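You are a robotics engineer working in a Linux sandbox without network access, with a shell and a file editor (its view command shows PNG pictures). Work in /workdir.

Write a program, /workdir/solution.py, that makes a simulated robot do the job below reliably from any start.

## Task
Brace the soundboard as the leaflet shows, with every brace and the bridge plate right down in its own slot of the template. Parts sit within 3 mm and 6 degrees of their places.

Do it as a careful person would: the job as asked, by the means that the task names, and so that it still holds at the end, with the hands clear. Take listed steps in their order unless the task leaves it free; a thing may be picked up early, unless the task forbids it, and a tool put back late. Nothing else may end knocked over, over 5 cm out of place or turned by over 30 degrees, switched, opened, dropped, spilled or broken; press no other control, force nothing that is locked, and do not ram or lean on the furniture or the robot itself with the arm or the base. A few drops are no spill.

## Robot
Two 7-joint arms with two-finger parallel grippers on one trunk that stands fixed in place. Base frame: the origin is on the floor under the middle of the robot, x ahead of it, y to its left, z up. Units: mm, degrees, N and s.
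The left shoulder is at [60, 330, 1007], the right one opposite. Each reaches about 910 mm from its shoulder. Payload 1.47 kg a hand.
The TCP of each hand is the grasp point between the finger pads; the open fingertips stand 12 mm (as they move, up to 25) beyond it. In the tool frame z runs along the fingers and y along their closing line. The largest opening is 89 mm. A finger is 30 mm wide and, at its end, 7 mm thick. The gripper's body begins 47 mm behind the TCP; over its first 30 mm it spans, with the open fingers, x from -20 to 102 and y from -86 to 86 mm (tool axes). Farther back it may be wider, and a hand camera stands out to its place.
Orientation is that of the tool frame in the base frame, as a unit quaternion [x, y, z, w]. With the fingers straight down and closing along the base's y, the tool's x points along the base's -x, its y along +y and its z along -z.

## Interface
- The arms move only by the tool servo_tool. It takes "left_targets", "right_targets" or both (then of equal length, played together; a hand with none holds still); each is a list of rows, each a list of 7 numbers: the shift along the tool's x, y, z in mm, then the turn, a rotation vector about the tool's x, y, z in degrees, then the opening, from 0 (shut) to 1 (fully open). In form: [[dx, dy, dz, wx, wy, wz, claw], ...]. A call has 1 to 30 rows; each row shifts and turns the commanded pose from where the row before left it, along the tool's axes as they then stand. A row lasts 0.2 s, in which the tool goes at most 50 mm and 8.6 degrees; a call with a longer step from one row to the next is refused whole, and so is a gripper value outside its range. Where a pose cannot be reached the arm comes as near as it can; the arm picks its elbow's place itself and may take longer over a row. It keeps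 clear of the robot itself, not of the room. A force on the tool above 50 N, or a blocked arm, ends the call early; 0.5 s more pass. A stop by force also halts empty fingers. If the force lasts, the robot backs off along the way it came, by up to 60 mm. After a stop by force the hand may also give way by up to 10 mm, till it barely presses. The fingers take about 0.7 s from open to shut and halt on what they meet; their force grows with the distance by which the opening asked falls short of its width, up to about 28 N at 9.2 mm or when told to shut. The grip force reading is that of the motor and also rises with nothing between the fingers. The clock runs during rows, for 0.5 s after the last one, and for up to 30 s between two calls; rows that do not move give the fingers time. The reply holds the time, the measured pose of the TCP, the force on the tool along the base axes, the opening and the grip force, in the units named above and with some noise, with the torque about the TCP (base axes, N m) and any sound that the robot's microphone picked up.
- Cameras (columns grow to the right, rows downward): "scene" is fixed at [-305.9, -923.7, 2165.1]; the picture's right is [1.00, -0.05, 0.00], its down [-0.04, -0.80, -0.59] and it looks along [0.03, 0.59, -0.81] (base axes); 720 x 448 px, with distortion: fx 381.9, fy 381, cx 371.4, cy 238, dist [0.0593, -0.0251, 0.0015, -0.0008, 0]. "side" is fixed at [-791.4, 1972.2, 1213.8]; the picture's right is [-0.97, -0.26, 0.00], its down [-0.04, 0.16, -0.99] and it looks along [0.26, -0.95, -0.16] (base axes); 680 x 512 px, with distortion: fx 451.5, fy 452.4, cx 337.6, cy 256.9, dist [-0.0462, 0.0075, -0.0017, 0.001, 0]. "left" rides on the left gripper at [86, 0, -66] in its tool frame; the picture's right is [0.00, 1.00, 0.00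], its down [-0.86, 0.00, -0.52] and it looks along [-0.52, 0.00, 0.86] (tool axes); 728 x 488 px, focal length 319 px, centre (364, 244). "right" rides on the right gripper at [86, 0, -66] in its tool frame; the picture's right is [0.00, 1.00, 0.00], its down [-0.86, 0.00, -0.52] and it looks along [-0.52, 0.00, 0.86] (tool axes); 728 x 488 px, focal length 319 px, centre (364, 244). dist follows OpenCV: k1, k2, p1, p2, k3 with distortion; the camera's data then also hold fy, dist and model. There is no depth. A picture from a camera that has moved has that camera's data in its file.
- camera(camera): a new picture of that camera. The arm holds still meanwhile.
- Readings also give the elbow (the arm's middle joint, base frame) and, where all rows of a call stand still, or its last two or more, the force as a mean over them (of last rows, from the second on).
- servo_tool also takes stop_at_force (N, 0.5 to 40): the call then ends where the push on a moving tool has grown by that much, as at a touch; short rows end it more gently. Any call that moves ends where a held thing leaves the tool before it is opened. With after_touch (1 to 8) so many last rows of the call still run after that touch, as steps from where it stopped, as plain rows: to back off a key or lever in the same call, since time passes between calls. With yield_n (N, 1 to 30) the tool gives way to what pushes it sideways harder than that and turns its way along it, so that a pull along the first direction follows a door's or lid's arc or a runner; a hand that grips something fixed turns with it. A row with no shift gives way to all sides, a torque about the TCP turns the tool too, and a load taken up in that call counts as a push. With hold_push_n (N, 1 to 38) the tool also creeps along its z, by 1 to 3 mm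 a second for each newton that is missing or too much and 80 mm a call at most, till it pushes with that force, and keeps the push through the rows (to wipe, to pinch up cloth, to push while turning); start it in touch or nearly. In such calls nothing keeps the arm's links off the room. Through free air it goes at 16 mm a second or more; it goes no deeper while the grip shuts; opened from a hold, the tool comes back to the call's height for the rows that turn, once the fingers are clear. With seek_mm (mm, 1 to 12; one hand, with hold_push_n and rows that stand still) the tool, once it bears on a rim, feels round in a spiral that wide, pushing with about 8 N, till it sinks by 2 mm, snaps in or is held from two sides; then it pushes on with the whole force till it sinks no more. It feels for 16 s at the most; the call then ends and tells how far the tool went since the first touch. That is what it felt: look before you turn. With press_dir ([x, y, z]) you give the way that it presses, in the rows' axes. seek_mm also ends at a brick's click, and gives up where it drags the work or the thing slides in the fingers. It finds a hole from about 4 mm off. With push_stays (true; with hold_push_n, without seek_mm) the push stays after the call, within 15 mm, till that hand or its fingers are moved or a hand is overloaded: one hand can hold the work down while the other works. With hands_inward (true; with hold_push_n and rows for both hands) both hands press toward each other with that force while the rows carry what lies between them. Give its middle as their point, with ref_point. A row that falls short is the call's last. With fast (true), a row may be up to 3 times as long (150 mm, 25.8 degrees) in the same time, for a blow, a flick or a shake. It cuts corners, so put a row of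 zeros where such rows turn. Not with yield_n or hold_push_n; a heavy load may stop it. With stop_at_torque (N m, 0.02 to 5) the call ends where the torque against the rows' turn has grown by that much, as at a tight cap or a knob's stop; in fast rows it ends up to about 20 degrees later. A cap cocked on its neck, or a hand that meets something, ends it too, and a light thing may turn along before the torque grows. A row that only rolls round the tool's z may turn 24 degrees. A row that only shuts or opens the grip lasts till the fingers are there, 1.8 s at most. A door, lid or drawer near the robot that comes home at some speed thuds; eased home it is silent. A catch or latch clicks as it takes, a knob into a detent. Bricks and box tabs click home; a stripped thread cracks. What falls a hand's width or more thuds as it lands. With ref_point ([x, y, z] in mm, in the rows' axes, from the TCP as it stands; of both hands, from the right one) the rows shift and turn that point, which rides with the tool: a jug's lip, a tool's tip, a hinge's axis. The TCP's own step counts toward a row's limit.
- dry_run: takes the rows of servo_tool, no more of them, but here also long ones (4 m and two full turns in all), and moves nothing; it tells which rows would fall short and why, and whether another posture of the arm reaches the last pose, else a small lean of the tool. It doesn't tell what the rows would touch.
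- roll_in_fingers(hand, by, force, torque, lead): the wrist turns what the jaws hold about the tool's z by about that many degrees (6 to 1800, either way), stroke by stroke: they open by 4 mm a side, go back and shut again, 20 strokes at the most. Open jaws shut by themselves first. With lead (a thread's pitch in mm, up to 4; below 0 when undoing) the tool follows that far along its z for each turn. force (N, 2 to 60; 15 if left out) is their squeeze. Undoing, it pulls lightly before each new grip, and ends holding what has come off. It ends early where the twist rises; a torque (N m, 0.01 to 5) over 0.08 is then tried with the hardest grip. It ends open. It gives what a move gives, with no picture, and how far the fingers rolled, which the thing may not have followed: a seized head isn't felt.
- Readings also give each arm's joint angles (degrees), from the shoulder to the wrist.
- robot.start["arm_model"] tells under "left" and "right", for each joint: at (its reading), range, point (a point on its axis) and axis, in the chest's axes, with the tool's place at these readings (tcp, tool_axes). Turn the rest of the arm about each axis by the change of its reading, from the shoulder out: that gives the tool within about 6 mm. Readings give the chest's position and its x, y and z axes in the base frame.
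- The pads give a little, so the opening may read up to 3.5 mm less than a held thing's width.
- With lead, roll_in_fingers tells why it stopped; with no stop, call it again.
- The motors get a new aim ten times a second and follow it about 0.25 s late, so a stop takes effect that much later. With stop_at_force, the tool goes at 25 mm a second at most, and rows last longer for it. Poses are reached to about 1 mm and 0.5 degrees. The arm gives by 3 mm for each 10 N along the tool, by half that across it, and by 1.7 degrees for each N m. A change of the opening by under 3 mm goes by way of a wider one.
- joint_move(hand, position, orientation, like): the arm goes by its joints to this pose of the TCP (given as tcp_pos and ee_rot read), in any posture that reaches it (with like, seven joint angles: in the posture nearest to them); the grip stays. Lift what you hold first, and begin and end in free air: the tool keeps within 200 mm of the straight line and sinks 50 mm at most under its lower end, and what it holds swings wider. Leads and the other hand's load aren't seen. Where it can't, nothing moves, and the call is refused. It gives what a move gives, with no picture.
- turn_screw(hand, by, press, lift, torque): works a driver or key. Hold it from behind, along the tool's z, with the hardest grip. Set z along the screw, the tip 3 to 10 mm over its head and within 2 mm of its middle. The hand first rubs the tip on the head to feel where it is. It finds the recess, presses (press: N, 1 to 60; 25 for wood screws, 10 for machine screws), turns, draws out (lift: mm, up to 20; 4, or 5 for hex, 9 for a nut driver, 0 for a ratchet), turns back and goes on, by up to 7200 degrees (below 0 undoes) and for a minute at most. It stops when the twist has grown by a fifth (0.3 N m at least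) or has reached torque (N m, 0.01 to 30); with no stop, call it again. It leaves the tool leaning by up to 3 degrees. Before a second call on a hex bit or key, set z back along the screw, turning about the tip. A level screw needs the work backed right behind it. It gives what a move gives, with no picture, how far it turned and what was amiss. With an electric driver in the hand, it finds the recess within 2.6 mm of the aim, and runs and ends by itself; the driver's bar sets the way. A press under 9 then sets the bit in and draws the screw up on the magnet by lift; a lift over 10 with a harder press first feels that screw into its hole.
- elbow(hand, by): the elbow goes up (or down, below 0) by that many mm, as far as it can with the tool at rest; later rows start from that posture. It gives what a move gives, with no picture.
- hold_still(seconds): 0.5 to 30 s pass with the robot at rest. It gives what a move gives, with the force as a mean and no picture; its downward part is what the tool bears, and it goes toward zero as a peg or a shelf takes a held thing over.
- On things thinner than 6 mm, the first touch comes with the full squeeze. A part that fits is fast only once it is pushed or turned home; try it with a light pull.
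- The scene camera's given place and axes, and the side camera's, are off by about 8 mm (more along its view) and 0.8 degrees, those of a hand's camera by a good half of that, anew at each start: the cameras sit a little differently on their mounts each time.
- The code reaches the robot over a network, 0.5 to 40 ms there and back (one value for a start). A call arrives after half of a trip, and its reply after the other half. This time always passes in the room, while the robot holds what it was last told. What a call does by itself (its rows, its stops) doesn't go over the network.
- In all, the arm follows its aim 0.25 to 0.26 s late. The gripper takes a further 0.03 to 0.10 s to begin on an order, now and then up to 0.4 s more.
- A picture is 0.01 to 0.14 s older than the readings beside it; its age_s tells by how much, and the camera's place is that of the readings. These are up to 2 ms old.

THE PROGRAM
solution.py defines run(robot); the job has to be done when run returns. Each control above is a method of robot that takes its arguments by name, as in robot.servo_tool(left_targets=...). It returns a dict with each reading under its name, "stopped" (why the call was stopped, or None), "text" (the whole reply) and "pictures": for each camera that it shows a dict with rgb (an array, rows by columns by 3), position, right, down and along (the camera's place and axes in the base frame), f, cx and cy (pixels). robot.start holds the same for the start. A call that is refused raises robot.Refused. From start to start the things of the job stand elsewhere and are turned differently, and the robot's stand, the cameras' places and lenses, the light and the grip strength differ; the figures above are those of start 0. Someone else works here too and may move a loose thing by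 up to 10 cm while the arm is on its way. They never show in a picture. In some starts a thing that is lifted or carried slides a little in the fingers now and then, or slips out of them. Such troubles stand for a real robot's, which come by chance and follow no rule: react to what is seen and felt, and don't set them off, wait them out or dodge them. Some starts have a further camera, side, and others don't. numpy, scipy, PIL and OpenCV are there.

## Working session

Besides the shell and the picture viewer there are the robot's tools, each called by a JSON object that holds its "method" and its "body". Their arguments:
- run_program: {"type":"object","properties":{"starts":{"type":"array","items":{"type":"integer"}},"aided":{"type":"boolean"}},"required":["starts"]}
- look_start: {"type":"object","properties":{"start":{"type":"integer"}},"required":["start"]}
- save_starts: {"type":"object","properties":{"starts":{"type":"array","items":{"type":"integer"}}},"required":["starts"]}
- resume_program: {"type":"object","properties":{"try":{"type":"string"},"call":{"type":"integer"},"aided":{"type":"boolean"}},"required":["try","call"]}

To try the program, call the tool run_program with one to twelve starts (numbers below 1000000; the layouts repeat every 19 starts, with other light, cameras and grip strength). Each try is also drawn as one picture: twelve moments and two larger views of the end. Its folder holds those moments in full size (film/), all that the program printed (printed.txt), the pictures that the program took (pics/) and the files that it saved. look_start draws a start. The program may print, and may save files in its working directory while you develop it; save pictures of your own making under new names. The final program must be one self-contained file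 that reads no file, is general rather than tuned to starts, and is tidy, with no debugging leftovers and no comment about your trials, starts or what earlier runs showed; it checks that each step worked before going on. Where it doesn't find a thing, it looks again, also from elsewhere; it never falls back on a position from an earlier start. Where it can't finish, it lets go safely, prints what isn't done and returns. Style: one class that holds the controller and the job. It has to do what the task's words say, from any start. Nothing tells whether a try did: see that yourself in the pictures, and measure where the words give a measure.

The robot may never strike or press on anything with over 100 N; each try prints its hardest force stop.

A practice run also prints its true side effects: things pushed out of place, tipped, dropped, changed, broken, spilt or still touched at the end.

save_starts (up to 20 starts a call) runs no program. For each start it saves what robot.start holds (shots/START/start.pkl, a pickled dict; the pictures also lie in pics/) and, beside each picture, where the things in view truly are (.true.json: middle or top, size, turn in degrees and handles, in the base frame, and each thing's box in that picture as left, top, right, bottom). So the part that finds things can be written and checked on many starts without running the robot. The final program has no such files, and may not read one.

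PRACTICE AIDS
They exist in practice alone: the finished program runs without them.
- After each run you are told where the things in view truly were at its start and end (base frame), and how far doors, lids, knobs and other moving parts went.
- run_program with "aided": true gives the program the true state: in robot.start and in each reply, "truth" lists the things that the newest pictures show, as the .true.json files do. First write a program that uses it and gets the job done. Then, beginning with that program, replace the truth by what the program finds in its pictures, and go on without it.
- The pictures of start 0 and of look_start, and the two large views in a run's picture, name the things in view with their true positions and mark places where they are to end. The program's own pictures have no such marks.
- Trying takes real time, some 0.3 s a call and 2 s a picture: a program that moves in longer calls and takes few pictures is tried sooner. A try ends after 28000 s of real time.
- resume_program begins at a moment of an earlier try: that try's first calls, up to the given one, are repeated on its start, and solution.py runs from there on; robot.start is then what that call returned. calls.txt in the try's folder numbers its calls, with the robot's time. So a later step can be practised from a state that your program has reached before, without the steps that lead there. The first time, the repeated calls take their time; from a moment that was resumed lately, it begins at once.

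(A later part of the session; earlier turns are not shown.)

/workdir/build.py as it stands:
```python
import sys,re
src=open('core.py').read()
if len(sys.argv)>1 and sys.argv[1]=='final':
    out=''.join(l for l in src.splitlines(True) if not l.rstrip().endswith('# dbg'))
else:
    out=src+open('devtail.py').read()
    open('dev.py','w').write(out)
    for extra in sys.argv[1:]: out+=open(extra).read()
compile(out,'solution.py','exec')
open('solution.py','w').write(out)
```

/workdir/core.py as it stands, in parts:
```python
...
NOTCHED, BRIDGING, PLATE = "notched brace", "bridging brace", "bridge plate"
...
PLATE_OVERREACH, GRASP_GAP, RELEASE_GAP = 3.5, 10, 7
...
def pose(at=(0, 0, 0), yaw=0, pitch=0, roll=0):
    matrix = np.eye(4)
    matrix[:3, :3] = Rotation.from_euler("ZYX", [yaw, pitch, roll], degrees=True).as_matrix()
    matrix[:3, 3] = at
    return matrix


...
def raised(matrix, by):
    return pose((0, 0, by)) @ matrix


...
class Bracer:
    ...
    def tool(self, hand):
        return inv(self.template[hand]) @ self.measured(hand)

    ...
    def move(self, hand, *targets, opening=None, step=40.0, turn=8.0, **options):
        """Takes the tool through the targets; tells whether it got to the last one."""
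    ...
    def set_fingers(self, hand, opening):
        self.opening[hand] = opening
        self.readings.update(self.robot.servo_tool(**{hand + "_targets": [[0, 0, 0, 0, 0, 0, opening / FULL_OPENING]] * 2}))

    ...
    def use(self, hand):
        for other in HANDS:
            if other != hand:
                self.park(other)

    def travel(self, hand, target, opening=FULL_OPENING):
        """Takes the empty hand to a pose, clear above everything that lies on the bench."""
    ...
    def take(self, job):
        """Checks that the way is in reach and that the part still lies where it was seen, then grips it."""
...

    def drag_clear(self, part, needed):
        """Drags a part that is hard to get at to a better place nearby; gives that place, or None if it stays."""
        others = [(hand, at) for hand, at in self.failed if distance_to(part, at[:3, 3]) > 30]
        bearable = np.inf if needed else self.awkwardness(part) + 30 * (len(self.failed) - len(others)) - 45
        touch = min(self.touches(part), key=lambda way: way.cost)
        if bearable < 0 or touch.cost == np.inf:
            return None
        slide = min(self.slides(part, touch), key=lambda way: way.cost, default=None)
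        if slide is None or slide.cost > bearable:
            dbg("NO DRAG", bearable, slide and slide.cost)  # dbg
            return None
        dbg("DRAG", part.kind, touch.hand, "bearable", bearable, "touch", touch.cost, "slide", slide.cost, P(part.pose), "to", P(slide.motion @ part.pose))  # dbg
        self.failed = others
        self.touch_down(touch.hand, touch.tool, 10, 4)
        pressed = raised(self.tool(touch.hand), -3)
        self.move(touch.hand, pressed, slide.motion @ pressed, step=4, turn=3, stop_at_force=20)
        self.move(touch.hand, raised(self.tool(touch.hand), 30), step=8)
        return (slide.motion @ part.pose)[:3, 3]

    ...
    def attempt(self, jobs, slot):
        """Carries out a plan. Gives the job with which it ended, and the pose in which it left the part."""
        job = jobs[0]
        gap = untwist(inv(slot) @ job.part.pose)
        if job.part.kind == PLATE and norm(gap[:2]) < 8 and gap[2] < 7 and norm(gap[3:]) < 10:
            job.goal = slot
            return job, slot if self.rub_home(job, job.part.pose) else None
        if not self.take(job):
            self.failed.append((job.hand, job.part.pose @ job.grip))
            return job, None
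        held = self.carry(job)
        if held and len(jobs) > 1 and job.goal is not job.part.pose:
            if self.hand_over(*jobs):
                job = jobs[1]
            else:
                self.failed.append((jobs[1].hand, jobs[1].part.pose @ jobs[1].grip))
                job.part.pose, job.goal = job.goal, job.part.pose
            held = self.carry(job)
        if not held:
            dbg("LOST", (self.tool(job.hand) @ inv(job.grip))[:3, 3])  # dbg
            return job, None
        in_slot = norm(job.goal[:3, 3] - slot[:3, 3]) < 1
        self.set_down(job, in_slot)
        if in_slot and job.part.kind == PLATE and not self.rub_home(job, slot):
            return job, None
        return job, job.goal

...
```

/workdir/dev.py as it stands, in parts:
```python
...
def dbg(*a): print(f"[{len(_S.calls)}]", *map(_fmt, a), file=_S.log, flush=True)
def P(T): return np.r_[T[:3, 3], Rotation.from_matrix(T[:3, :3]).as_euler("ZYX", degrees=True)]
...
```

```bash
cd /workdir && sed -n 994,1042p core.py; cat stress.py topple.py; cat lg2.sh; ls runs | tail -30
```

```text
    def touches(self, part):
        """The ways to put the shut fingertips on a part's top."""
        frame, _, tall = underside(part.kind, quarter_turns(part.pose))
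        along = bearing(part.pose[:2, 0])
        for hand, aside in itertools.product(HANDS, (0, -5, 5)):
            spot = apply(part.pose @ frame, (0, aside, tall))
            outward = self.outward(hand, spot)
            for heading, tilt in ((along, 0), (along + 180, 0), (outward, 15), (outward, 30)):
                tool = pose(spot, heading) @ tips_at(0, tilt, 0)
                cost = self.effort(hand, tool) + self.crowding(raised(tool, -2.5), 0, part) + tilt + abs(aside)
                yield Record(hand=hand, tool=tool, cost=cost)

    def slides(self, part, touch):
        """The ways to drag a part over its support, each with a cost for the way and for picking it up after."""
        body, centre = apply(part.pose, solid_edges(part.kind)[0]), pose(part.pose[:3, 3])
        body[:, 2] = np.maximum(body[:, 2], body[:, 2].min() + 2.5)
        turns = (0, -40, 40) if SIZES[part.kind][0] < 100 else (0,)
        for direction, distance, turn in itertools.product(range(0, 360, 30), (20, 45, 80), turns):
            shift = apply(pose(yaw=direction), (distance, 0, 0))
            motions = [centre @ pose(share * shift, share * turn) @ inv(centre)
                       for share in np.linspace(0, 1, distance // 5 + 1)[1:]]
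            hits = sum((self.room(apply(motion, body), part) < 0.2).sum() for motion in motions)
            cost = 2 * hits + 0.15 * (distance + abs(turn)) + self.effort(touch.hand, motions[-1] @ touch.tool)
            if cost < 100:
                ends = [Record(kind=part.kind, pose=motions[index] @ part.pose) for index in (-2, -1)]
                yield Record(motion=motions[-1], cost=cost + np.mean([self.awkwardness(end) for end in ends]))

    @staticmethod
    def route(job):
        """The tool's way from the part to above its goal; it keeps the part's ends away from the leaflet."""
        part, half = job.part, SIZES[job.part.kind][0] / 2
        gap = untwist(inv(job.goal) @ part.pose)
        if part.kind != PLATE and norm(gap[:2]) < 8 and abs(gap[5]) < 5:
            lifted = at_least(raised(part.pose, 3), TEMPLATE + 3)
            return [at @ job.grip for at in (lifted, at_least(job.goal, lifted[2, 3]))]
        start = at_least(raised(part.pose, 20), CARRY_HEIGHT + abs(part.pose[2, 0]) * half)
        back = pose((min(0, LEAFLET_X - half - abs(job.grip[0, 3]) - start[0, 3]), 0, 0)) @ start
        if in_air(part.pose):
            back = back @ pose(roll=roll_of(job.goal) - roll_of(back))
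        return [at @ job.grip for at in (start, back, at_least(job.goal, CARRY_HEIGHT))]

    def refuge(self, job):
        """Where a part is set down if its goal can't be reached: where it lay, or else on a relay spot."""
        if not in_air(job.part.pose):
            return job.part.pose
        spots = self.relay_spots(job.part.kind, quarter_turns(job.goal))
        return min(spots, key=lambda spot: self.effort(job.hand, spot @ job.grip))



# ---------------- development only: drops parts to practise finding them again ----------------
_carry = Bracer.carry
def _dropping_carry(self, job):
    if not hasattr(self, "rng"):
        self.rng = np.random.default_rng(int(abs(self.robot.start["left_tcp_pos"][0] * 10 + self.robot.start["right_tcp_pos"][1] * 1000)))
        self.dropped = set()
    q = quarter_turns(job.part.pose); lying = abs(wrap(roll_of(job.part.pose) - 90 * q)) < 20
    key = (job.part.kind, len(self.placed), q % 2)
    if key not in self.dropped and lying:
        self.dropped.add(key)
        if self.rng.random() < DROP_CHANCE:
            hand, way = job.hand, self.route(job)
            self.move(hand, way[0], step=12)
            rows = self.rows(hand, way[1:], 22, 6, True)
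            cut = int(np.clip(self.rng.uniform(0.1, 1.0) * len(rows), 1, len(rows)))
            roll = 0 if job.part.kind == PLATE else self.rng.choice(ROLLS)
            rows = rows[:cut]
            if q: rows, roll = [], self.rng.choice([-42, 42])
            if roll:
                rows += [[0, 0, 0, roll / 5, 0, 0, 0]] * 5
            rows += [[0, 0, 0, 0, 0, 0, (job.width + 25) / 89]] * 3
            self.opening[hand] = job.width + 25
            self.servo(hand, rows)
            self.move(hand, raised(self.tool(hand), 15))
            self.set_fingers(hand, 0)
            dbg("DROPPED", job.part.kind, "roll", roll, P(self.tool(hand) @ inv(job.grip)))
            return self.holds(job)
    return _carry(self, job)
Bracer.carry = _dropping_carry
DROP_CHANCE, ROLLS = 0.33, [0, 0, 0, 35, -35]


# ---------------- development only: tips the notched brace over to practise the repair ----------------
_fill = Bracer.fill
def _tipping_fill(self, kind, slot):
    code = int(self.robot.start["left_tcp_pos"][0] * 10)
    if kind == BRIDGING and not hasattr(self, "tipped"):
        self.tipped = True
        sign = 1 if code % 2 else -1
        at = pose((-26.15, 26.15, 0), -45); hand = "left"
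        touch = at @ pose((0, -9 * sign - 6 * sign, 0)) @ tips_at(12, 0, 0)
        self.use(hand); self.travel(hand, raised(touch, 45), 0); self.move(hand, touch, step=8)
        self.move(hand, at @ pose((0, 6 * sign, 0)) @ tips_at(14, 0, 0), step=1.5, stop_at_force=15)
        self.move(hand, raised(self.tool(hand), 30), step=8)
        dbg("DROPPED TIPPED"); dbg_truth(self, hand, None, NOTCHED)
    return _fill(self, kind, slot)
Bracer.fill = _tipping_fill
#!/bin/bash
grep "DRAG\|DROPPED\|FOUND\|LOST\|FAILED\|NOT THERE\|ASTRAY\|REFUSED\|near?\|dry\|] plan.*\(75\.\|-3\.  \)" "$1/log.txt" | sed 's/\(GRASP FAILED [^]]*\] [0-9.]*\).*/\1/; s/  */ /g' | cut -c1-${2:-150}
010_start13
010_start14
010_start16
010_start17
010_start9
012_start1001
012_start1007
012_start1009
012_start1011
012_start1016
012_start1017
012_start1019
012_start14
013_start1017
014_start1016
015_start1019
016_start1019
017_start1011
017_start1016
017_start1017
017_start1019
018_start1017
019_start1002
019_start1003
019_start1004
019_start1005
020_start1006
020_start1008
020_start1010
020_start1012
```

```bash
cd /workdir && grep -n "DROPPED\|FOUND\|GRASP FAILED\|truth\|plan \|=====\|gripped\|seated?\|near?" runs/020_start1006/log.txt | sed 's/\(GRASP FAILED [^]]*\] [0-9.]*\).*/\1/; s/  */ /g' | cut -c1-220 | sed -n 1,90p; cat devtail.py
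```

```text
68:[64] ===== notched brace
69:[64] plan notched brace left cost 0.42 from [ 46.98 318.44 -21. -3.1 0. 0. ] to [-26.15 26.15 0. -45. 0. 0. ] grip [ 0. 0. 30.92 0. 0. 180. ]
74:[71] gripped 8.80 28.00 [-0.7, 0.2, 0.9] rel [ 1.61 0.56 -0.57 -0.22 -0.09 0.09]
87:[86] truth notched brace [-25.97 26.12 8.11] -45.00 0 [761.0, 778.0]
88:[86] seated? notched brace [83, 86] [ 0.16 0.24 -0.03 -0. 0.07 0. ] ends [ 0.19 -0.25] 0.97 358
89:[86] ===== bridging brace
94:[90] DROPPED TIPPED
95:[90] truth notched brace [-27.98 24.13 8.11] -45.00 60 [760.0, 777.0]
96:[90] plan bridging brace right cost 11.49 from [ 11.77 -299.42 -21. 2.73 0. 0. ] to [ 26.15 26.15 0. -135. 0. 0. ] grip [ 0. 0. 30.92 0. 0. 180. ]
102:[98] gripped 8.80 27.50 [0.3, -0.3, 0.0] rel [ 0.21 0.95 -0.67 -0.37 -0.21 -0.16]
129:[120] truth bridging brace [27. 26.02 14.13] -135.00 2 [761.0, 789.0]
130:[120] seated? bridging brace [117, 120] [-1.12 0.75 5.46 -0. -1.95 0.14] ends [-0.61 11.52] 1.00 376
131:[120] near? [-1.14 0.75 5.46 0. -1.95 0.14] 1.00 376
132:[120] ===== bridging brace
133:[120] plan bridging brace right cost 0.00 from [ 27.49 26.43 5.46 -134.86 -1.95 0. ] to [ 26.15 26.15 0. -135. 0. 0. ] grip [ 0. -0. 30.92 180. 0. 180. ]
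138:[127] gripped 9.20 27.80 [0.6, 0.5, 1.4] rel [ 0.4 -0.06 -0.67 0.16 -0.32 0.1 ]
165:[149] truth bridging brace [27. 26.02 14.13] -135.00 2 [761.0, 789.0]
166:[149] seated? bridging brace [146, 149] [ 0.68 0.79 5.45 -0. -1.81 0.16] ends [-0.19 11.08] 1.00 369
167:[149] near? [ 1.11 0.78 5.44 -0. -1.8 0.16] 1.00 369
168:[149] ===== bridging brace
169:[149] plan bridging brace right cost 0.00 from [ 25.92 24.81 5.44 -134.84 -1.8 0. ] to [ 26.15 26.15 0. -135. 0. 0. ] grip [ 0. -0. 30.92 180. 0. 180. ]
174:[156] gripped 8.90 28.00 [-2.3, 0.3, -0.2] rel [-0. 0.07 1.03 0.09 -0.01 -0.08]
201:[178] truth bridging brace [28. 27.02 14.13] -135.00 0 [765.0, 785.0]
202:[178] seated? bridging brace [175, 178] [-0.1 1. 5.26 -0. -0.52 -0.22] ends [3.64 6.89] 1.00 370
203:[178] near? [-0.1 1. 5.26 -0. -0.52 -0.22] 1.00 370
208:[190] seated? notched brace [181, 184, 187, 190] [ 5.84 2.48 -8.57 -0. -0.16 -0.05] ends [-9.05 -8.08] 0.46 414
212:[197] truth notched brace [-27.98 24.13 8.11] -45.00 60 [761.0, 777.0]
213:[197] seated? notched brace [194, 197] [-1.14 -0.79 -0.36 0. 0.21 -0.03] ends [ 0.28 -1. ] 0.26 97
214:[197] near? [ 4.52 -2.75 5.1 0. 0.13 -0.07] 0.44 157
393:[210] truth notched brace [-28. 23.99 8.1 ] -45.00 60 [761.0, 777.0]
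395:[210] FOUND notched brace [-22.98 29.01 2.88 -44.99 -0.04 53.85] centre [-27.75 24.24 7.81] [201, 204, 207, 210]
396:[210] ===== notched brace
397:[210] plan notched brace right cost 0.45 from [ 26.92 25.51 5.26 -135.22 -0.52 0. ] to [ -40. -192. 4.6 180. 0. 0. ] grip [ 0. -0. 30.92 180. 0. 180. ]
403:[218] gripped 9.20 28.10 [-1.9, 1.0, 1.3] rel [0.54 0.41 0.45 0.14 0.1 0.1 ]
412:[226] ===== notched brace
413:[226] plan notched brace left cost 2.72 from [-21.85 30.15 7.81 -44.99 -0.04 90. ] to [-99.95 81.3 75. -25. 0. 45. ] grip [21. 21.5 8.35 0. 0. 90. ]
414:[226] plan notched brace right cost 98.72 from [-99.95 81.3 75. -25. 0. 45. ] to [-26.15 26.15 0. -45. 0. 0. ] grip [-21. 0. 30.92 0. 0. 180. ]
420:[234] gripped 18.50 27.90 [1.2, -0.9, 2.4] rel [ 0.49 -0.32 -0.96 0. 0.2 -0.14]
421:[235] GRASP FAILED [ 0.34 -0.46 -0.86 -0.1 0.25 -0.14] 26.30
635:[249] truth notched brace [-28. 23.99 8.1 ] -45.00 60 [760.0, 777.0]
637:[249] FOUND notched brace [-23.02 29.04 3.49 -44.99 -0.07 55.24] centre [-27.87 24.2 8.25] [240, 243, 246, 249]
642:[261] ===== notched brace
643:[261] plan notched brace left cost 2.72 from [-21.97 30.1 8.25 -44.99 -0.07 90. ] to [-99.95 81.3 75. -25. 0. 45. ] grip [-21. 21.5 8.35 0. 0. 90. ]
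644:[261] plan notched brace right cost 98.72 from [-99.95 81.3 75. -25. 0. 45. ] to [-26.15 26.15 0. -45. 0. 0. ] grip [ 21. 0. 30.92 0. 0. 180. ]
650:[269] gripped 18.50 27.80 [-1.7, -2.0, 0.6] rel [ 0.45 -0.7 -0.37 -0.04 0.08 0.13]
651:[270] GRASP FAILED [ 0.66 -1.34 -0.27 -0.04 0.08 0.13] 26.40
861:[285] truth notched brace [-28. 23.99 8.1 ] -45.00 61 [761.0, 777.0]
863:[285] FOUND notched brace [-22.53 29.07 2.94 -44.99 -0.1 56.26] centre [-27.45 24.17 7.58] [276, 279, 282, 285]
864:[285] ===== notched brace
865:[285] plan notched brace left cost 5.60 from [-21.54 30.07 7.58 -44.99 -0.1 90. ] to [-99.95 81.3 75. -25. 0. 45. ] grip [-45. 21.5 8.35 0. 0. 90. ]
866:[285] plan notched brace right cost 98.72 from [-99.95 81.3 75. -25. 0. 45. ] to [-26.15 26.15 0. -45. 0. 0. ] grip [ 21. 0. 30.92 0. 0. 180. ]
873:[294] gripped 18.60 27.70 [0.2, 0.2, 3.0] rel [ 0.31 0.43 -1.02 0.02 -0.11 0.01]
874:[295] GRASP FAILED [ 0.31 0.71 -0.82 -0.23 -0.13 0.01] 26.20
1081:[309] truth notched brace [-28. 23.99 8.1 ] -45.00 60 [760.0, 777.0]
1083:[309] FOUND notched brace [-22.69 29.24 3.02 -45.03 0.03 54.93] centre [-27.52 24.41 7.82] [300, 303, 306, 309]
1084:[309] ===== notched brace
1085:[309] plan notched brace left cost 8.48 from [-21.61 30.31 7.82 -45.03 0.03 90. ] to [-99.95 81.3 75. -25. 0. 45. ] grip [-69. 21.5 8.35 0. 0. 90. ]
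1086:[309] plan notched brace right cost 98.72 from [-99.95 81.3 75. -25. 0. 45. ] to [-26.15 26.15 0. -45. 0. 0. ] grip [ 21. 0. 30.92 0. 0. 180. ]
1092:[317] gripped 18.40 27.70 [-0.3, -0.5, 3.0] rel [-0.02 0.41 -0.68 -0.02 -0.05 0.13]
1093:[318] GRASP FAILED [-0.94 -0.65 -0.58 0.13 0.01 0.13] 27.30
1304:[333] truth notched brace [-28. 23.99 8.1 ] -45.00 58 [760.0, 777.0]
1306:[333] FOUND notched brace [-22.74 28.78 3.4 -45.04 0.04 58.98] centre [-27.8 23.72 7.7 ] [324, 327, 330, 333]
1311:[345] ===== notched brace
1312:[345] plan notched brace right cost 3.62 from [-21.89 29.62 7.7 -45.04 0.04 90. ] to [ -99.95 81.3 75. -155. 0. 45. ] grip [ -21. 21.5 8.35 -180. 0. -90. ]
1313:[345] plan notched brace left cost 104.90 from [ -99.95 81.3 75. -155. 0. 45. ] to [-26.15 26.15 0. -45. 0. 0. ] grip [ 44.21 0. 32.35 0. -6. 180. ]
1319:[353] gripped 18.40 27.60 [-0.3, 0.1, 3.1] rel [-0.33 0.39 -0.98 0. -0.09 0.24]
1320:[354] GRASP FAILED [-0.26 0.32 -0.78 -0.1 -0.04 0.24] 26.00
1529:[367] truth notched brace [-28. 23.99 8.1 ] -45.00 59 [760.0, 777.0]
1531:[367] FOUND notched brace [-22.7 28.87 3.47 -45.01 0.1 56.98] centre [-27.65 23.91 8.02] [358, 361, 364, 367]
1532:[367] ===== notched brace
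1533:[367] plan notched brace right cost 3.62 from [-21.74 29.82 8.02 -45.01 0.1 90. ] to [ -99.95 81.3 75. -155. 0. 45. ] grip [ 21. 21.5 8.35 -180. 0. -90. ]
1534:[367] plan notched brace left cost 105.86 from [ -99.95 81.3 75. -155. 0. 45. ] to [-26.15 26.15 0. -45. 0. 0. ] grip [-34.56 0. 33.49 0. -12. 180. ]
1539:[374] gripped 18.30 28.10 [-0.5, -1.1, 3.2] rel [-0.37 0.52 -0.75 0.05 -0.04 0.01]
1540:[375] GRASP FAILED [-0.3 0.59 -0.55 0.05 -0.04 -0.1 ] 26.30
1749:[388] truth notched brace [-27. 23.99 8.1 ] -45.00 61 [761.0, 777.0]
1751:[388] FOUND notched brace [-22.18 29.32 4.2 -44.97 -0.01 63.37] centre [-27.45 24.04 7.94] [379, 382, 385, 388]
1752:[388] ===== notched brace
1753:[388] plan notched brace left cost 11.60 from [-21.55 29.94 7.94 -44.97 -0.01 90. ] to [-99.95 81.3 75. -25. 0. 45. ] grip [44.19 22.93 8.35 6. 0. 90. ]
1754:[388] plan notched brace right cost 98.72 from [-99.95 81.3 75. -25. 0. 45. ] to [-26.15 26.15 0. -45. 0. 0. ] grip [-21. 0. 30.92 0. 0. 180. ]
1761:[397] gripped 9.30 27.50 [-0.1, 3.0, 5.6] rel [ 2.11 -2.13 -5.74 -0.02 0.21 -0.01]
1762:[398] GRASP FAILED [ 1.97 -2.13 -5.75 -0.12 0.25 -0.02] 27.10
1808:[412] truth notched brace [-26. 25.99 8.1 ] -45.00 0 [761.0, 778.0]
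1810:[412] FOUND notched brace [-25.55 25.74 -0.34 -44.84 0.03 0.4 ] centre [-25.59 25.69 8.01] [403, 406, 409, 412]
1815:[424] ===== notched brace
1816:[424] plan notched brace left cost 0.00 from [-25.59 25.69 -0.34 -44.84 0.03 -0. ] to [-26.15 26.15 0. -45. 0. 0. ] grip [ 0. 0. 30.92 0. 0. 180. ]
1822:[432] gripped 8.90 28.10 [0.5, -0.2, -0.4] rel [ 0.44 -0.01 0.47 0.02 0.03 0.03]
1833:[446] truth notched brace [-25.97 26.12 8.11] -45.00 0 [761.0, 778.0]
1834:[446] seated? notched brace [443, 446] [-0.74 -0.37 -0.24 0. -0.05 0.06] ends [-0.39 -0.09] 0.96 360
1835:[446] ===== bridging brace
1836:[446] plan bridging brace right cost 0.45 from [ -40. -192. 4.6 180. 0. 0. ] to [ 26.15 26.15 0. -135. 0. 0. ] grip [ 0. -0. 30.92 180. 0. 180. ]


# ---------------- development harness ----------------
import pickle, traceback, time, os
np.set_printoptions(precision=2, suppress=True, linewidth=200)
_S = Record(calls=[], n=0, imgs=0, out=".", views={})
def _fmt(v):
    if isinstance(v, (float, np.floating)): return f"{v:.2f}"
    if isinstance(v, dict): return "{" + ", ".join(f"{k}: {_fmt(x)}" for k, x in v.items()) + "}"
    return str(v)
_S.log = None
def dbg(*a): print(f"[{len(_S.calls)}]", *map(_fmt, a), file=_S.log, flush=True)
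def P(T): return np.r_[T[:3, 3], Rotation.from_matrix(T[:3, :3]).as_euler("ZYX", degrees=True)]
def dbg_picture(view):
    if getattr(_S, "keep", False): _S.views[len(_S.calls)] = view
    view.n = len(_S.calls)
    return view
def dbg_truth(b, hand, near=None, kind=None):
    """True poses in the template's frame."""
    for t in b.readings.get("truth") or []:
        if isinstance(t, dict) and "centre" in t:
            c = apply(inv(b.template[hand]), t["centre"])
            if (near is None or norm(c - near) < 25) and kind in (None, t["name"]): dbg("   truth", t["name"], c, t["yaw"], t.get("tilt"), t.get("foot_top_z"))
def dbg_image(name, im):
    cv2.imwrite(os.path.join(_S.out, f"dbg_{len(_S.calls):03d}_{name}.png"), np.uint8(im))
class _Rec:
    def __init__(s, robot): s._r = robot; s.start = robot.start; s.Refused = robot.Refused
    def __getattr__(s, name):
        def call(**k):
            r = getattr(s._r, name)(**k)
            q = dict(r); q["pictures"] = {h: {**c, "rgb": cv2.imencode(".png", c["rgb"])[1]} for h, c in r.get("pictures", {}).items()}
            _S.calls.append((name, k, q)); return r
        return call
_run = run
def run(robot):
    t0 = time.process_time(); _S.log = open("log.txt", "w")
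    try: _run(_Rec(robot))
    except Exception: traceback.print_exc(); print(traceback.format_exc())
    finally:
        pickle.dump((robot.start, _S.calls), open("rec.pkl", "wb")); print("cpu", time.process_time() - t0, "calls", len(_S.calls))
```

```bash
cd /workdir && cp core.py core_v6.py && python3 - <<'E'
s=open('core.py').read()
s=s.replace('''    def drag_clear(self, part, needed):''','''    def stand_up(self, job):
        """Squeezes the upper half of a brace that leans half over, which brings it onto a narrow face."""
        hand, part = job.hand, job.part
        target = raised(part.pose @ pose((0, 0, -3 * np.sign(part.seen[2, 2]))) @ job.grip, 6.5)
        dbg("DRAG STAND UP", P(part.seen))  # dbg
        self.use(hand)
        self.travel(hand, raised(target, 45), job.width + 2 * GRASP_GAP)
        self.move(hand, target, step=4, stop_at_force=5)
        self.set_fingers(hand, 0)
        self.set_fingers(hand, job.width + GRASP_GAP)
        self.move(hand, raised(self.tool(hand), 30), step=8)

    def drag_clear(self, part, needed):''')
s=s.replace('''        if not self.take(job):
            self.failed.append((job.hand, job.part.pose @ job.grip))
            return job, None
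''','''        if job.part.kind != PLATE and 0.26 < abs(job.part.seen[2, 2]) < 0.7 and not job.part.squeezed:
            self.stand_up(job)
            return job, None
        if not self.take(job):
            self.failed.append((job.hand, job.part.pose @ job.grip))
            return job, None
''')
open('core.py','w').write(s)
E
grep -n "self.failed" core.py
```

```text
439:        self.failed = []
912:        failures = sum(other == hand and norm(untwist(inv(tool) @ at)) < 15 for other, at in self.failed)
1093:            self.failed.append((hand, job.part.pose @ job.grip))
1182:        others = [(hand, at) for hand, at in self.failed if distance_to(part, at[:3, 3]) > 30]
1183:        bearable = np.inf if needed else self.awkwardness(part) + 30 * (len(self.failed) - len(others)) - 45
1192:        self.failed = others
1237:            self.failed.append((job.hand, job.part.pose @ job.grip))
1244:                self.failed.append((jobs[1].hand, jobs[1].part.pose @ jobs[1].grip))
```

```bash
cd /workdir && python3 - <<'E'
s=open('core.py').read()
s=s.replace('''        if job.part.kind != PLATE and 0.26 < abs(job.part.seen[2, 2]) < 0.7 and not job.part.squeezed:
            self.stand_up(job)
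            return job, None
        if not self.take(job):
            self.failed.append((job.hand, job.part.pose @ job.grip))
            return job, None
''','''        if not self.take(job):
            self.failed.append((job.hand, job.part.pose @ job.grip))
            if job.part.kind != PLATE and 0.26 < abs(job.part.seen[2, 2]) < 0.7:
                self.stand_up(job)
            return job, None
''')
open('core.py','w').write(s)
E
python3 build.py topple.py stress.py
```

```text
(no output)
```

{"method": "run_program", "body": {"starts": [1006,1016,1013,1014,1015,1018], "aided": true}}

```text
start 1006: the program ran to its end; ended at 1748 s after 891 calls; force stops 0; side effects: none; picture: runs/021_start1006/film.png
truly, at the start (base frame, mm): notched brace middle [666.0, 239.0, 748.0], turned -3.0 degrees; bridging brace middle [631.0, -379.0, 748.0], turned 3.0 degrees; wide brace middle [540.0, 275.0, 748.0], turned 0.0 degrees; long tone bar middle [723.0, 307.0, 748.0], turned -180.0 degrees; short tone bar middle [611.0, 414.0, 748.0], turned -175.0 degrees; finger brace middle [479.0, -441.0, 748.0], turned 15.0 degrees; stub brace middle [569.0, -419.0, 748.0], turned 7.0 degrees; stub brace middle [650.0, -415.0, 748.0], turned 0.0 degrees; finger brace middle [475.0, -486.0, 748.0], turned 178.0 degrees; stub brace middle [565.0, -455.0, 748.0], turned -9.0 degrees; stub brace middle [754.0, -417.0, 748.0], turned -176.0 degrees; bridge plate middle [505.0, -551.0, 755.0], turned -85.0 degrees; plate rest middle [505.0, -551.0, 747.0], turned -85.0 degrees
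truly, at the end (base frame, mm): notched brace middle [594.0, -54.0, 769.0], turned -45.0 degrees; bridging brace middle [647.0, -54.0, 769.0], turned -135.0 degrees; wide brace middle [620.0, -243.0, 769.0], turned 180.0 degrees; long tone bar middle [612.0, 67.0, 769.0], turned 158.0 degrees; short tone bar middle [664.0, 99.0, 769.0], turned 159.0 degrees; finger brace middle [529.0, -59.0, 769.0], turned 25.0 degrees; stub brace middle [495.0, -7.0, 769.0], turned 25.0 degrees; stub brace middle [684.0, -199.0, 769.0], turned 90.0 degrees; finger brace middle [711.0, -59.0, 769.0], turned 155.0 degrees; stub brace middle [746.0, -7.0, 769.0], turned -25.0 degrees; stub brace middle [556.0, -199.0, 769.0], turned -90.0 degrees; bridge plate middle [620.0, -17.0, 762.0], turned -90.0 degrees; plate rest middle [505.0, -551.0, 747.0], turned -85.0 degrees
All the parts are down in their slots.
cpu 720.285758712 calls 891

start 1016: the program ran to its end; ended at 1228 s after 575 calls; force stops 0; side effects: none; picture: runs/021_start1016/film.png
truly, at the start (base frame, mm): notched brace middle [674.0, 331.0, 748.0], turned 5.0 degrees; bridging brace middle [730.0, -253.0, 748.0], turned 0.0 degrees; wide brace middle [569.0, 397.0, 748.0], turned -1.0 degrees; long tone bar middle [670.0, 433.0, 748.0], turned 180.0 degrees; short tone bar middle [614.0, 510.0, 748.0], turned -147.0 degrees; finger brace middle [503.0, -314.0, 748.0], turned 15.0 degrees; stub brace middle [629.0, -285.0, 748.0], turned 11.0 degrees; stub brace middle [734.0, -310.0, 748.0], turned 15.0 degrees; finger brace middle [525.0, -409.0, 748.0], turned 121.0 degrees; stub brace middle [598.0, -378.0, 748.0], turned 21.0 degrees; stub brace middle [696.0, -379.0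, 748.0], turned -5.0 degrees; bridge plate middle [677.0, -458.0, 755.0], turned -63.0 degrees
truly, at the end (base frame, mm): notched brace middle [647.0, 44.0, 786.0], turned -45.0 degrees; bridging brace middle [688.0, -2.0, 774.0], turned -145.0 degrees; wide brace middle [569.0, 397.0, 748.0], turned -1.0 degrees; long tone bar middle [670.0, 433.0, 748.0], turned 180.0 degrees; short tone bar middle [614.0, 510.0, 748.0], turned -147.0 degrees; finger brace middle [503.0, -314.0, 748.0], turned 15.0 degrees; stub brace middle [629.0, -285.0, 748.0], turned 11.0 degrees; stub brace middle [734.0, -310.0, 748.0], turned 15.0 degrees; finger brace middle [525.0, -409.0, 748.0], turned 121.0 degrees; stub brace middle [598.0, -378.0, 748.0], turned 21.0 degrees; stub brace middle [696.0, -379.0, 748.0], turned -5.0 degrees; bridge plate middle [677.0, -458.0, 755.0], turned -63.0 degrees; plate rest middle [677.0, -458.0, 747.0], turned -63.0 degrees
Stopped: the notched brace could not be set
Not set: notched brace, bridging brace, bridge plate, long tone bar, short tone bar, finger brace, finger brace, wide brace, stub brace, stub brace, stub brace, stub brace
cpu 479.52774152 calls 575

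start 1013: the program ran to its end; ended at 1190 s after 695 calls; force stops 0; side effects: none; picture: runs/021_start1013/film.png
truly, at the start (base frame, mm): notched brace middle [639.0, 271.0, 748.0], turned 4.0 degrees; bridging brace middle [680.0, -311.0, 748.0], turned -2.0 degrees; wide brace middle [603.0, 329.0, 748.0], turned 1.0 degrees; long tone bar middle [707.0, 399.0, 748.0], turned -175.0 degrees; short tone bar middle [685.0, 488.0, 748.0], turned 39.0 degrees; finger brace middle [524.0, -368.0, 748.0], turned -47.0 degrees; stub brace middle [594.0, -364.0, 748.0], turned 4.0 degrees; stub brace middle [750.0, -352.0, 748.0], turned -10.0 degrees; finger brace middle [503.0, -473.0, 748.0], turned -164.0 degrees; stub brace middle [622.0, -445.0, 748.0], turned 11.0 degrees; stub brace middle [793.0, -396.0, 748.0], turned 11.0 degrees; bridge plate middle [766.0, -510.0, 755.0], turned -76.0 degrees
truly, at the end (base frame, mm): notched brace middle [644.0, -4.0, 769.0], turned -45.0 degrees; bridging brace middle [696.0, -3.0, 769.0], turned -135.0 degrees; wide brace middle [670.0, -193.0, 769.0], turned 0.0 degrees; long tone bar middle [663.0, 118.0, 769.0], turned 159.0 degrees; short tone bar middle [714.0, 149.0, 769.0], turned -22.0 degrees; finger brace middle [760.0, -8.0, 769.0], turned -25.0 degrees; stub brace middle [796.0, 42.0, 769.0], turned -25.0 degrees; stub brace middle [606.0, -149.0, 769.0], turned -90.0 degrees; finger brace middle [580.0, -8.0, 769.0], turned -155.0 degrees; stub brace middle [545.0, 43.0, 769.0], turned 25.0 degrees; stub brace middle [734.0, -149.0, 769.0], turned 90.0 degrees; bridge plate middle [670.0, 33.0, 762.0], turned -90.0 degrees; plate rest middle [766.0, -510.0, 747.0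], turned -76.0 degrees
All the parts are down in their slots.
cpu 136.556936758 calls 695

start 1014: the program ran to its end; ended at 1427 s after 757 calls; force stops 1, the hardest at 50 N; side effects: none; picture: runs/021_start1014/film.png
truly, at the start (base frame, mm): notched brace middle [604.0, 386.0, 748.0], turned -1.0 degrees; bridging brace middle [632.0, -213.0, 748.0], turned 1.0 degrees; wide brace middle [562.0, 440.0, 748.0], turned -2.0 degrees; long tone bar middle [626.0, 494.0, 748.0], turned 12.0 degrees; short tone bar middle [504.0, 591.0, 748.0], turned -16.0 degrees; finger brace middle [543.0, -339.0, 748.0], turned 4.0 degrees; stub brace middle [487.0, -276.0, 748.0], turned 26.0 degrees; stub brace middle [682.0, -290.0, 748.0], turned 11.0 degrees; finger brace middle [468.0, -366.0, 748.0], turned 71.0 degrees; stub brace middle [577.0, -282.0, 748.0], turned -23.0 degrees; stub brace middle [766.0, -343.0, 748.0], turned -73.0 degrees; bridge plate middle [586.0, -415.0, 755.0], turned -96.0 degrees
truly, at the end (base frame, mm): notched brace middle [594.0, 97.0, 769.0], turned -45.0 degrees; bridging brace middle [646.0, 96.0, 769.0], turned -135.0 degrees; wide brace middle [562.0, 440.0, 748.0], turned -2.0 degrees; long tone bar middle [626.0, 494.0, 748.0], turned 12.0 degrees; short tone bar middle [504.0, 591.0, 748.0], turned -16.0 degrees; finger brace middle [543.0, -339.0, 748.0], turned 4.0 degrees; stub brace middle [487.0, -276.0, 748.0], turned 26.0 degrees; stub brace middle [682.0, -290.0, 748.0], turned 11.0 degrees; finger brace middle [468.0, -366.0, 748.0], turned 71.0 degrees; stub brace middle [577.0, -282.0, 748.0], turned -23.0 degrees; stub brace middle [766.0, -343.0, 748.0], turned -73.0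 degrees; bridge plate middle [597.0, 5.0, 769.0], turned -34.0 degrees; plate rest middle [586.0, -415.0, 747.0], turned -96.0 degrees; clamp bar middle [770.0, -740.0, 748.0], turned -90.0 degrees; clamp bar middle [770.0, -795.0, 748.0], turned -90.0 degrees
Stopped: the bridge plate could not be set
Not set: bridge plate, long tone bar, short tone bar, finger brace, finger brace, wide brace, stub brace, stub brace, stub brace, stub brace
cpu 401.624771966 calls 757

start 1015: the program ran to its end; ended at 983 s after 435 calls; force stops 0; side effects: none; picture: runs/021_start1015/film.png
truly, at the start (base frame, mm): notched brace middle [542.0, 175.0, 748.0], turned -4.0 degrees; bridging brace middle [656.0, -403.0, 748.0], turned -1.0 degrees; wide brace middle [495.0, 217.0, 748.0], turned 0.0 degrees; long tone bar middle [474.0, 256.0, 748.0], turned 2.0 degrees; short tone bar middle [550.0, 387.0, 748.0], turned 117.0 degrees; finger brace middle [509.0, -440.0, 748.0], turned -2.0 degrees; stub brace middle [525.0, -473.0, 748.0], turned 8.0 degrees; stub brace middle [635.0, -471.0, 748.0], turned 11.0 degrees; finger brace middle [406.0, -496.0, 748.0], turned 25.0 degrees; stub brace middle [434.0, -414.0, 748.0], turned -3.0 degrees; stub brace middle [650.0, -526.0, 748.0], turned -32.0 degrees; bridge plate middle [490.0, -575.0, 755.0], turned -88.0 degrees
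truly, at the end (base frame, mm): notched brace middle [543.0, -104.0, 769.0], turned -45.0 degrees; bridging brace middle [635.0, -404.0, 744.0], turned -1.0 degrees; wide brace middle [495.0, 217.0, 748.0], turned 0.0 degrees; long tone bar middle [474.0, 256.0, 748.0], turned 2.0 degrees; short tone bar middle [550.0, 387.0, 748.0], turned 117.0 degrees; finger brace middle [509.0, -440.0, 748.0], turned -2.0 degrees; stub brace middle [525.0, -473.0, 748.0], turned 8.0 degrees; stub brace middle [635.0, -471.0, 748.0], turned 11.0 degrees; finger brace middle [406.0, -496.0, 748.0], turned 25.0 degrees; stub brace middle [434.0, -415.0, 748.0], turned -4.0 degrees; stub brace middle [650.0, -526.0, 748.0], turned -32.0 degrees; bridge plate middle [490.0, -575.0, 755.0], turned -88.0 degrees; plate rest middle [490.0, -575.0, 747.0], turned -88.0 degrees
Stopped: the bridging brace could not be set
Not set: bridging brace, bridge plate, long tone bar, short tone bar, finger brace, finger brace, wide brace, stub brace, stub brace, stub brace, stub brace
cpu 495.417431236 calls 435

start 1018: the program ran to its end; ended at 1248 s after 676 calls; force stops 0; side effects: none; picture: runs/021_start1018/film.png
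truly, at the start (base frame, mm): notched brace middle [657.0, 292.0, 748.0], turned 0.0 degrees; bridging brace middle [691.0, -331.0, 748.0], turned -2.0 degrees; wide brace middle [600.0, 326.0, 748.0], turned 3.0 degrees; long tone bar middle [550.0, 497.0, 748.0], turned -150.0 degrees; short tone bar middle [606.0, 384.0, 748.0], turned 171.0 degrees; finger brace middle [518.0, -372.0, 748.0], turned 5.0 degrees; stub brace middle [616.0, -376.0, 748.0], turned -6.0 degrees; stub brace middle [755.0, -368.0, 748.0], turned 13.0 degrees; finger brace middle [513.0, -409.0, 748.0], turned -7.0 degrees; stub brace middle [604.0, -405.0, 748.0], turned 4.0 degrees; stub brace middle [811.0, -417.0, 748.0], turned 16.0 degrees; bridge plate middle [636.0, -490.0, 755.0], turned -68.0 degrees
truly, at the end (base frame, mm): notched brace middle [644.0, -4.0, 769.0], turned -45.0 degrees; bridging brace middle [697.0, -4.0, 769.0], turned -135.0 degrees; wide brace middle [670.0, -193.0, 769.0], turned -180.0 degrees; long tone bar middle [662.0, 118.0, 769.0], turned -21.0 degrees; short tone bar middle [714.0, 149.0, 769.0], turned 158.0 degrees; finger brace middle [761.0, -8.0, 769.0], turned -25.0 degrees; stub brace middle [796.0, 43.0, 769.0], turned -25.0 degrees; stub brace middle [734.0, -149.0, 769.0], turned 90.0 degrees; finger brace middle [580.0, -8.0, 769.0], turned 25.0 degrees; stub brace middle [544.0, 43.0, 769.0], turned 25.0 degrees; stub brace middle [606.0, -149.0, 769.0], turned 90.0 degrees; bridge plate middle [670.0, 33.0, 762.0], turned -90.0 degrees; plate rest middle [636.0, -490.0, 747.0], turned -68.0 degrees
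All the parts are down in their slots.
cpu 268.284633301 calls 676
```

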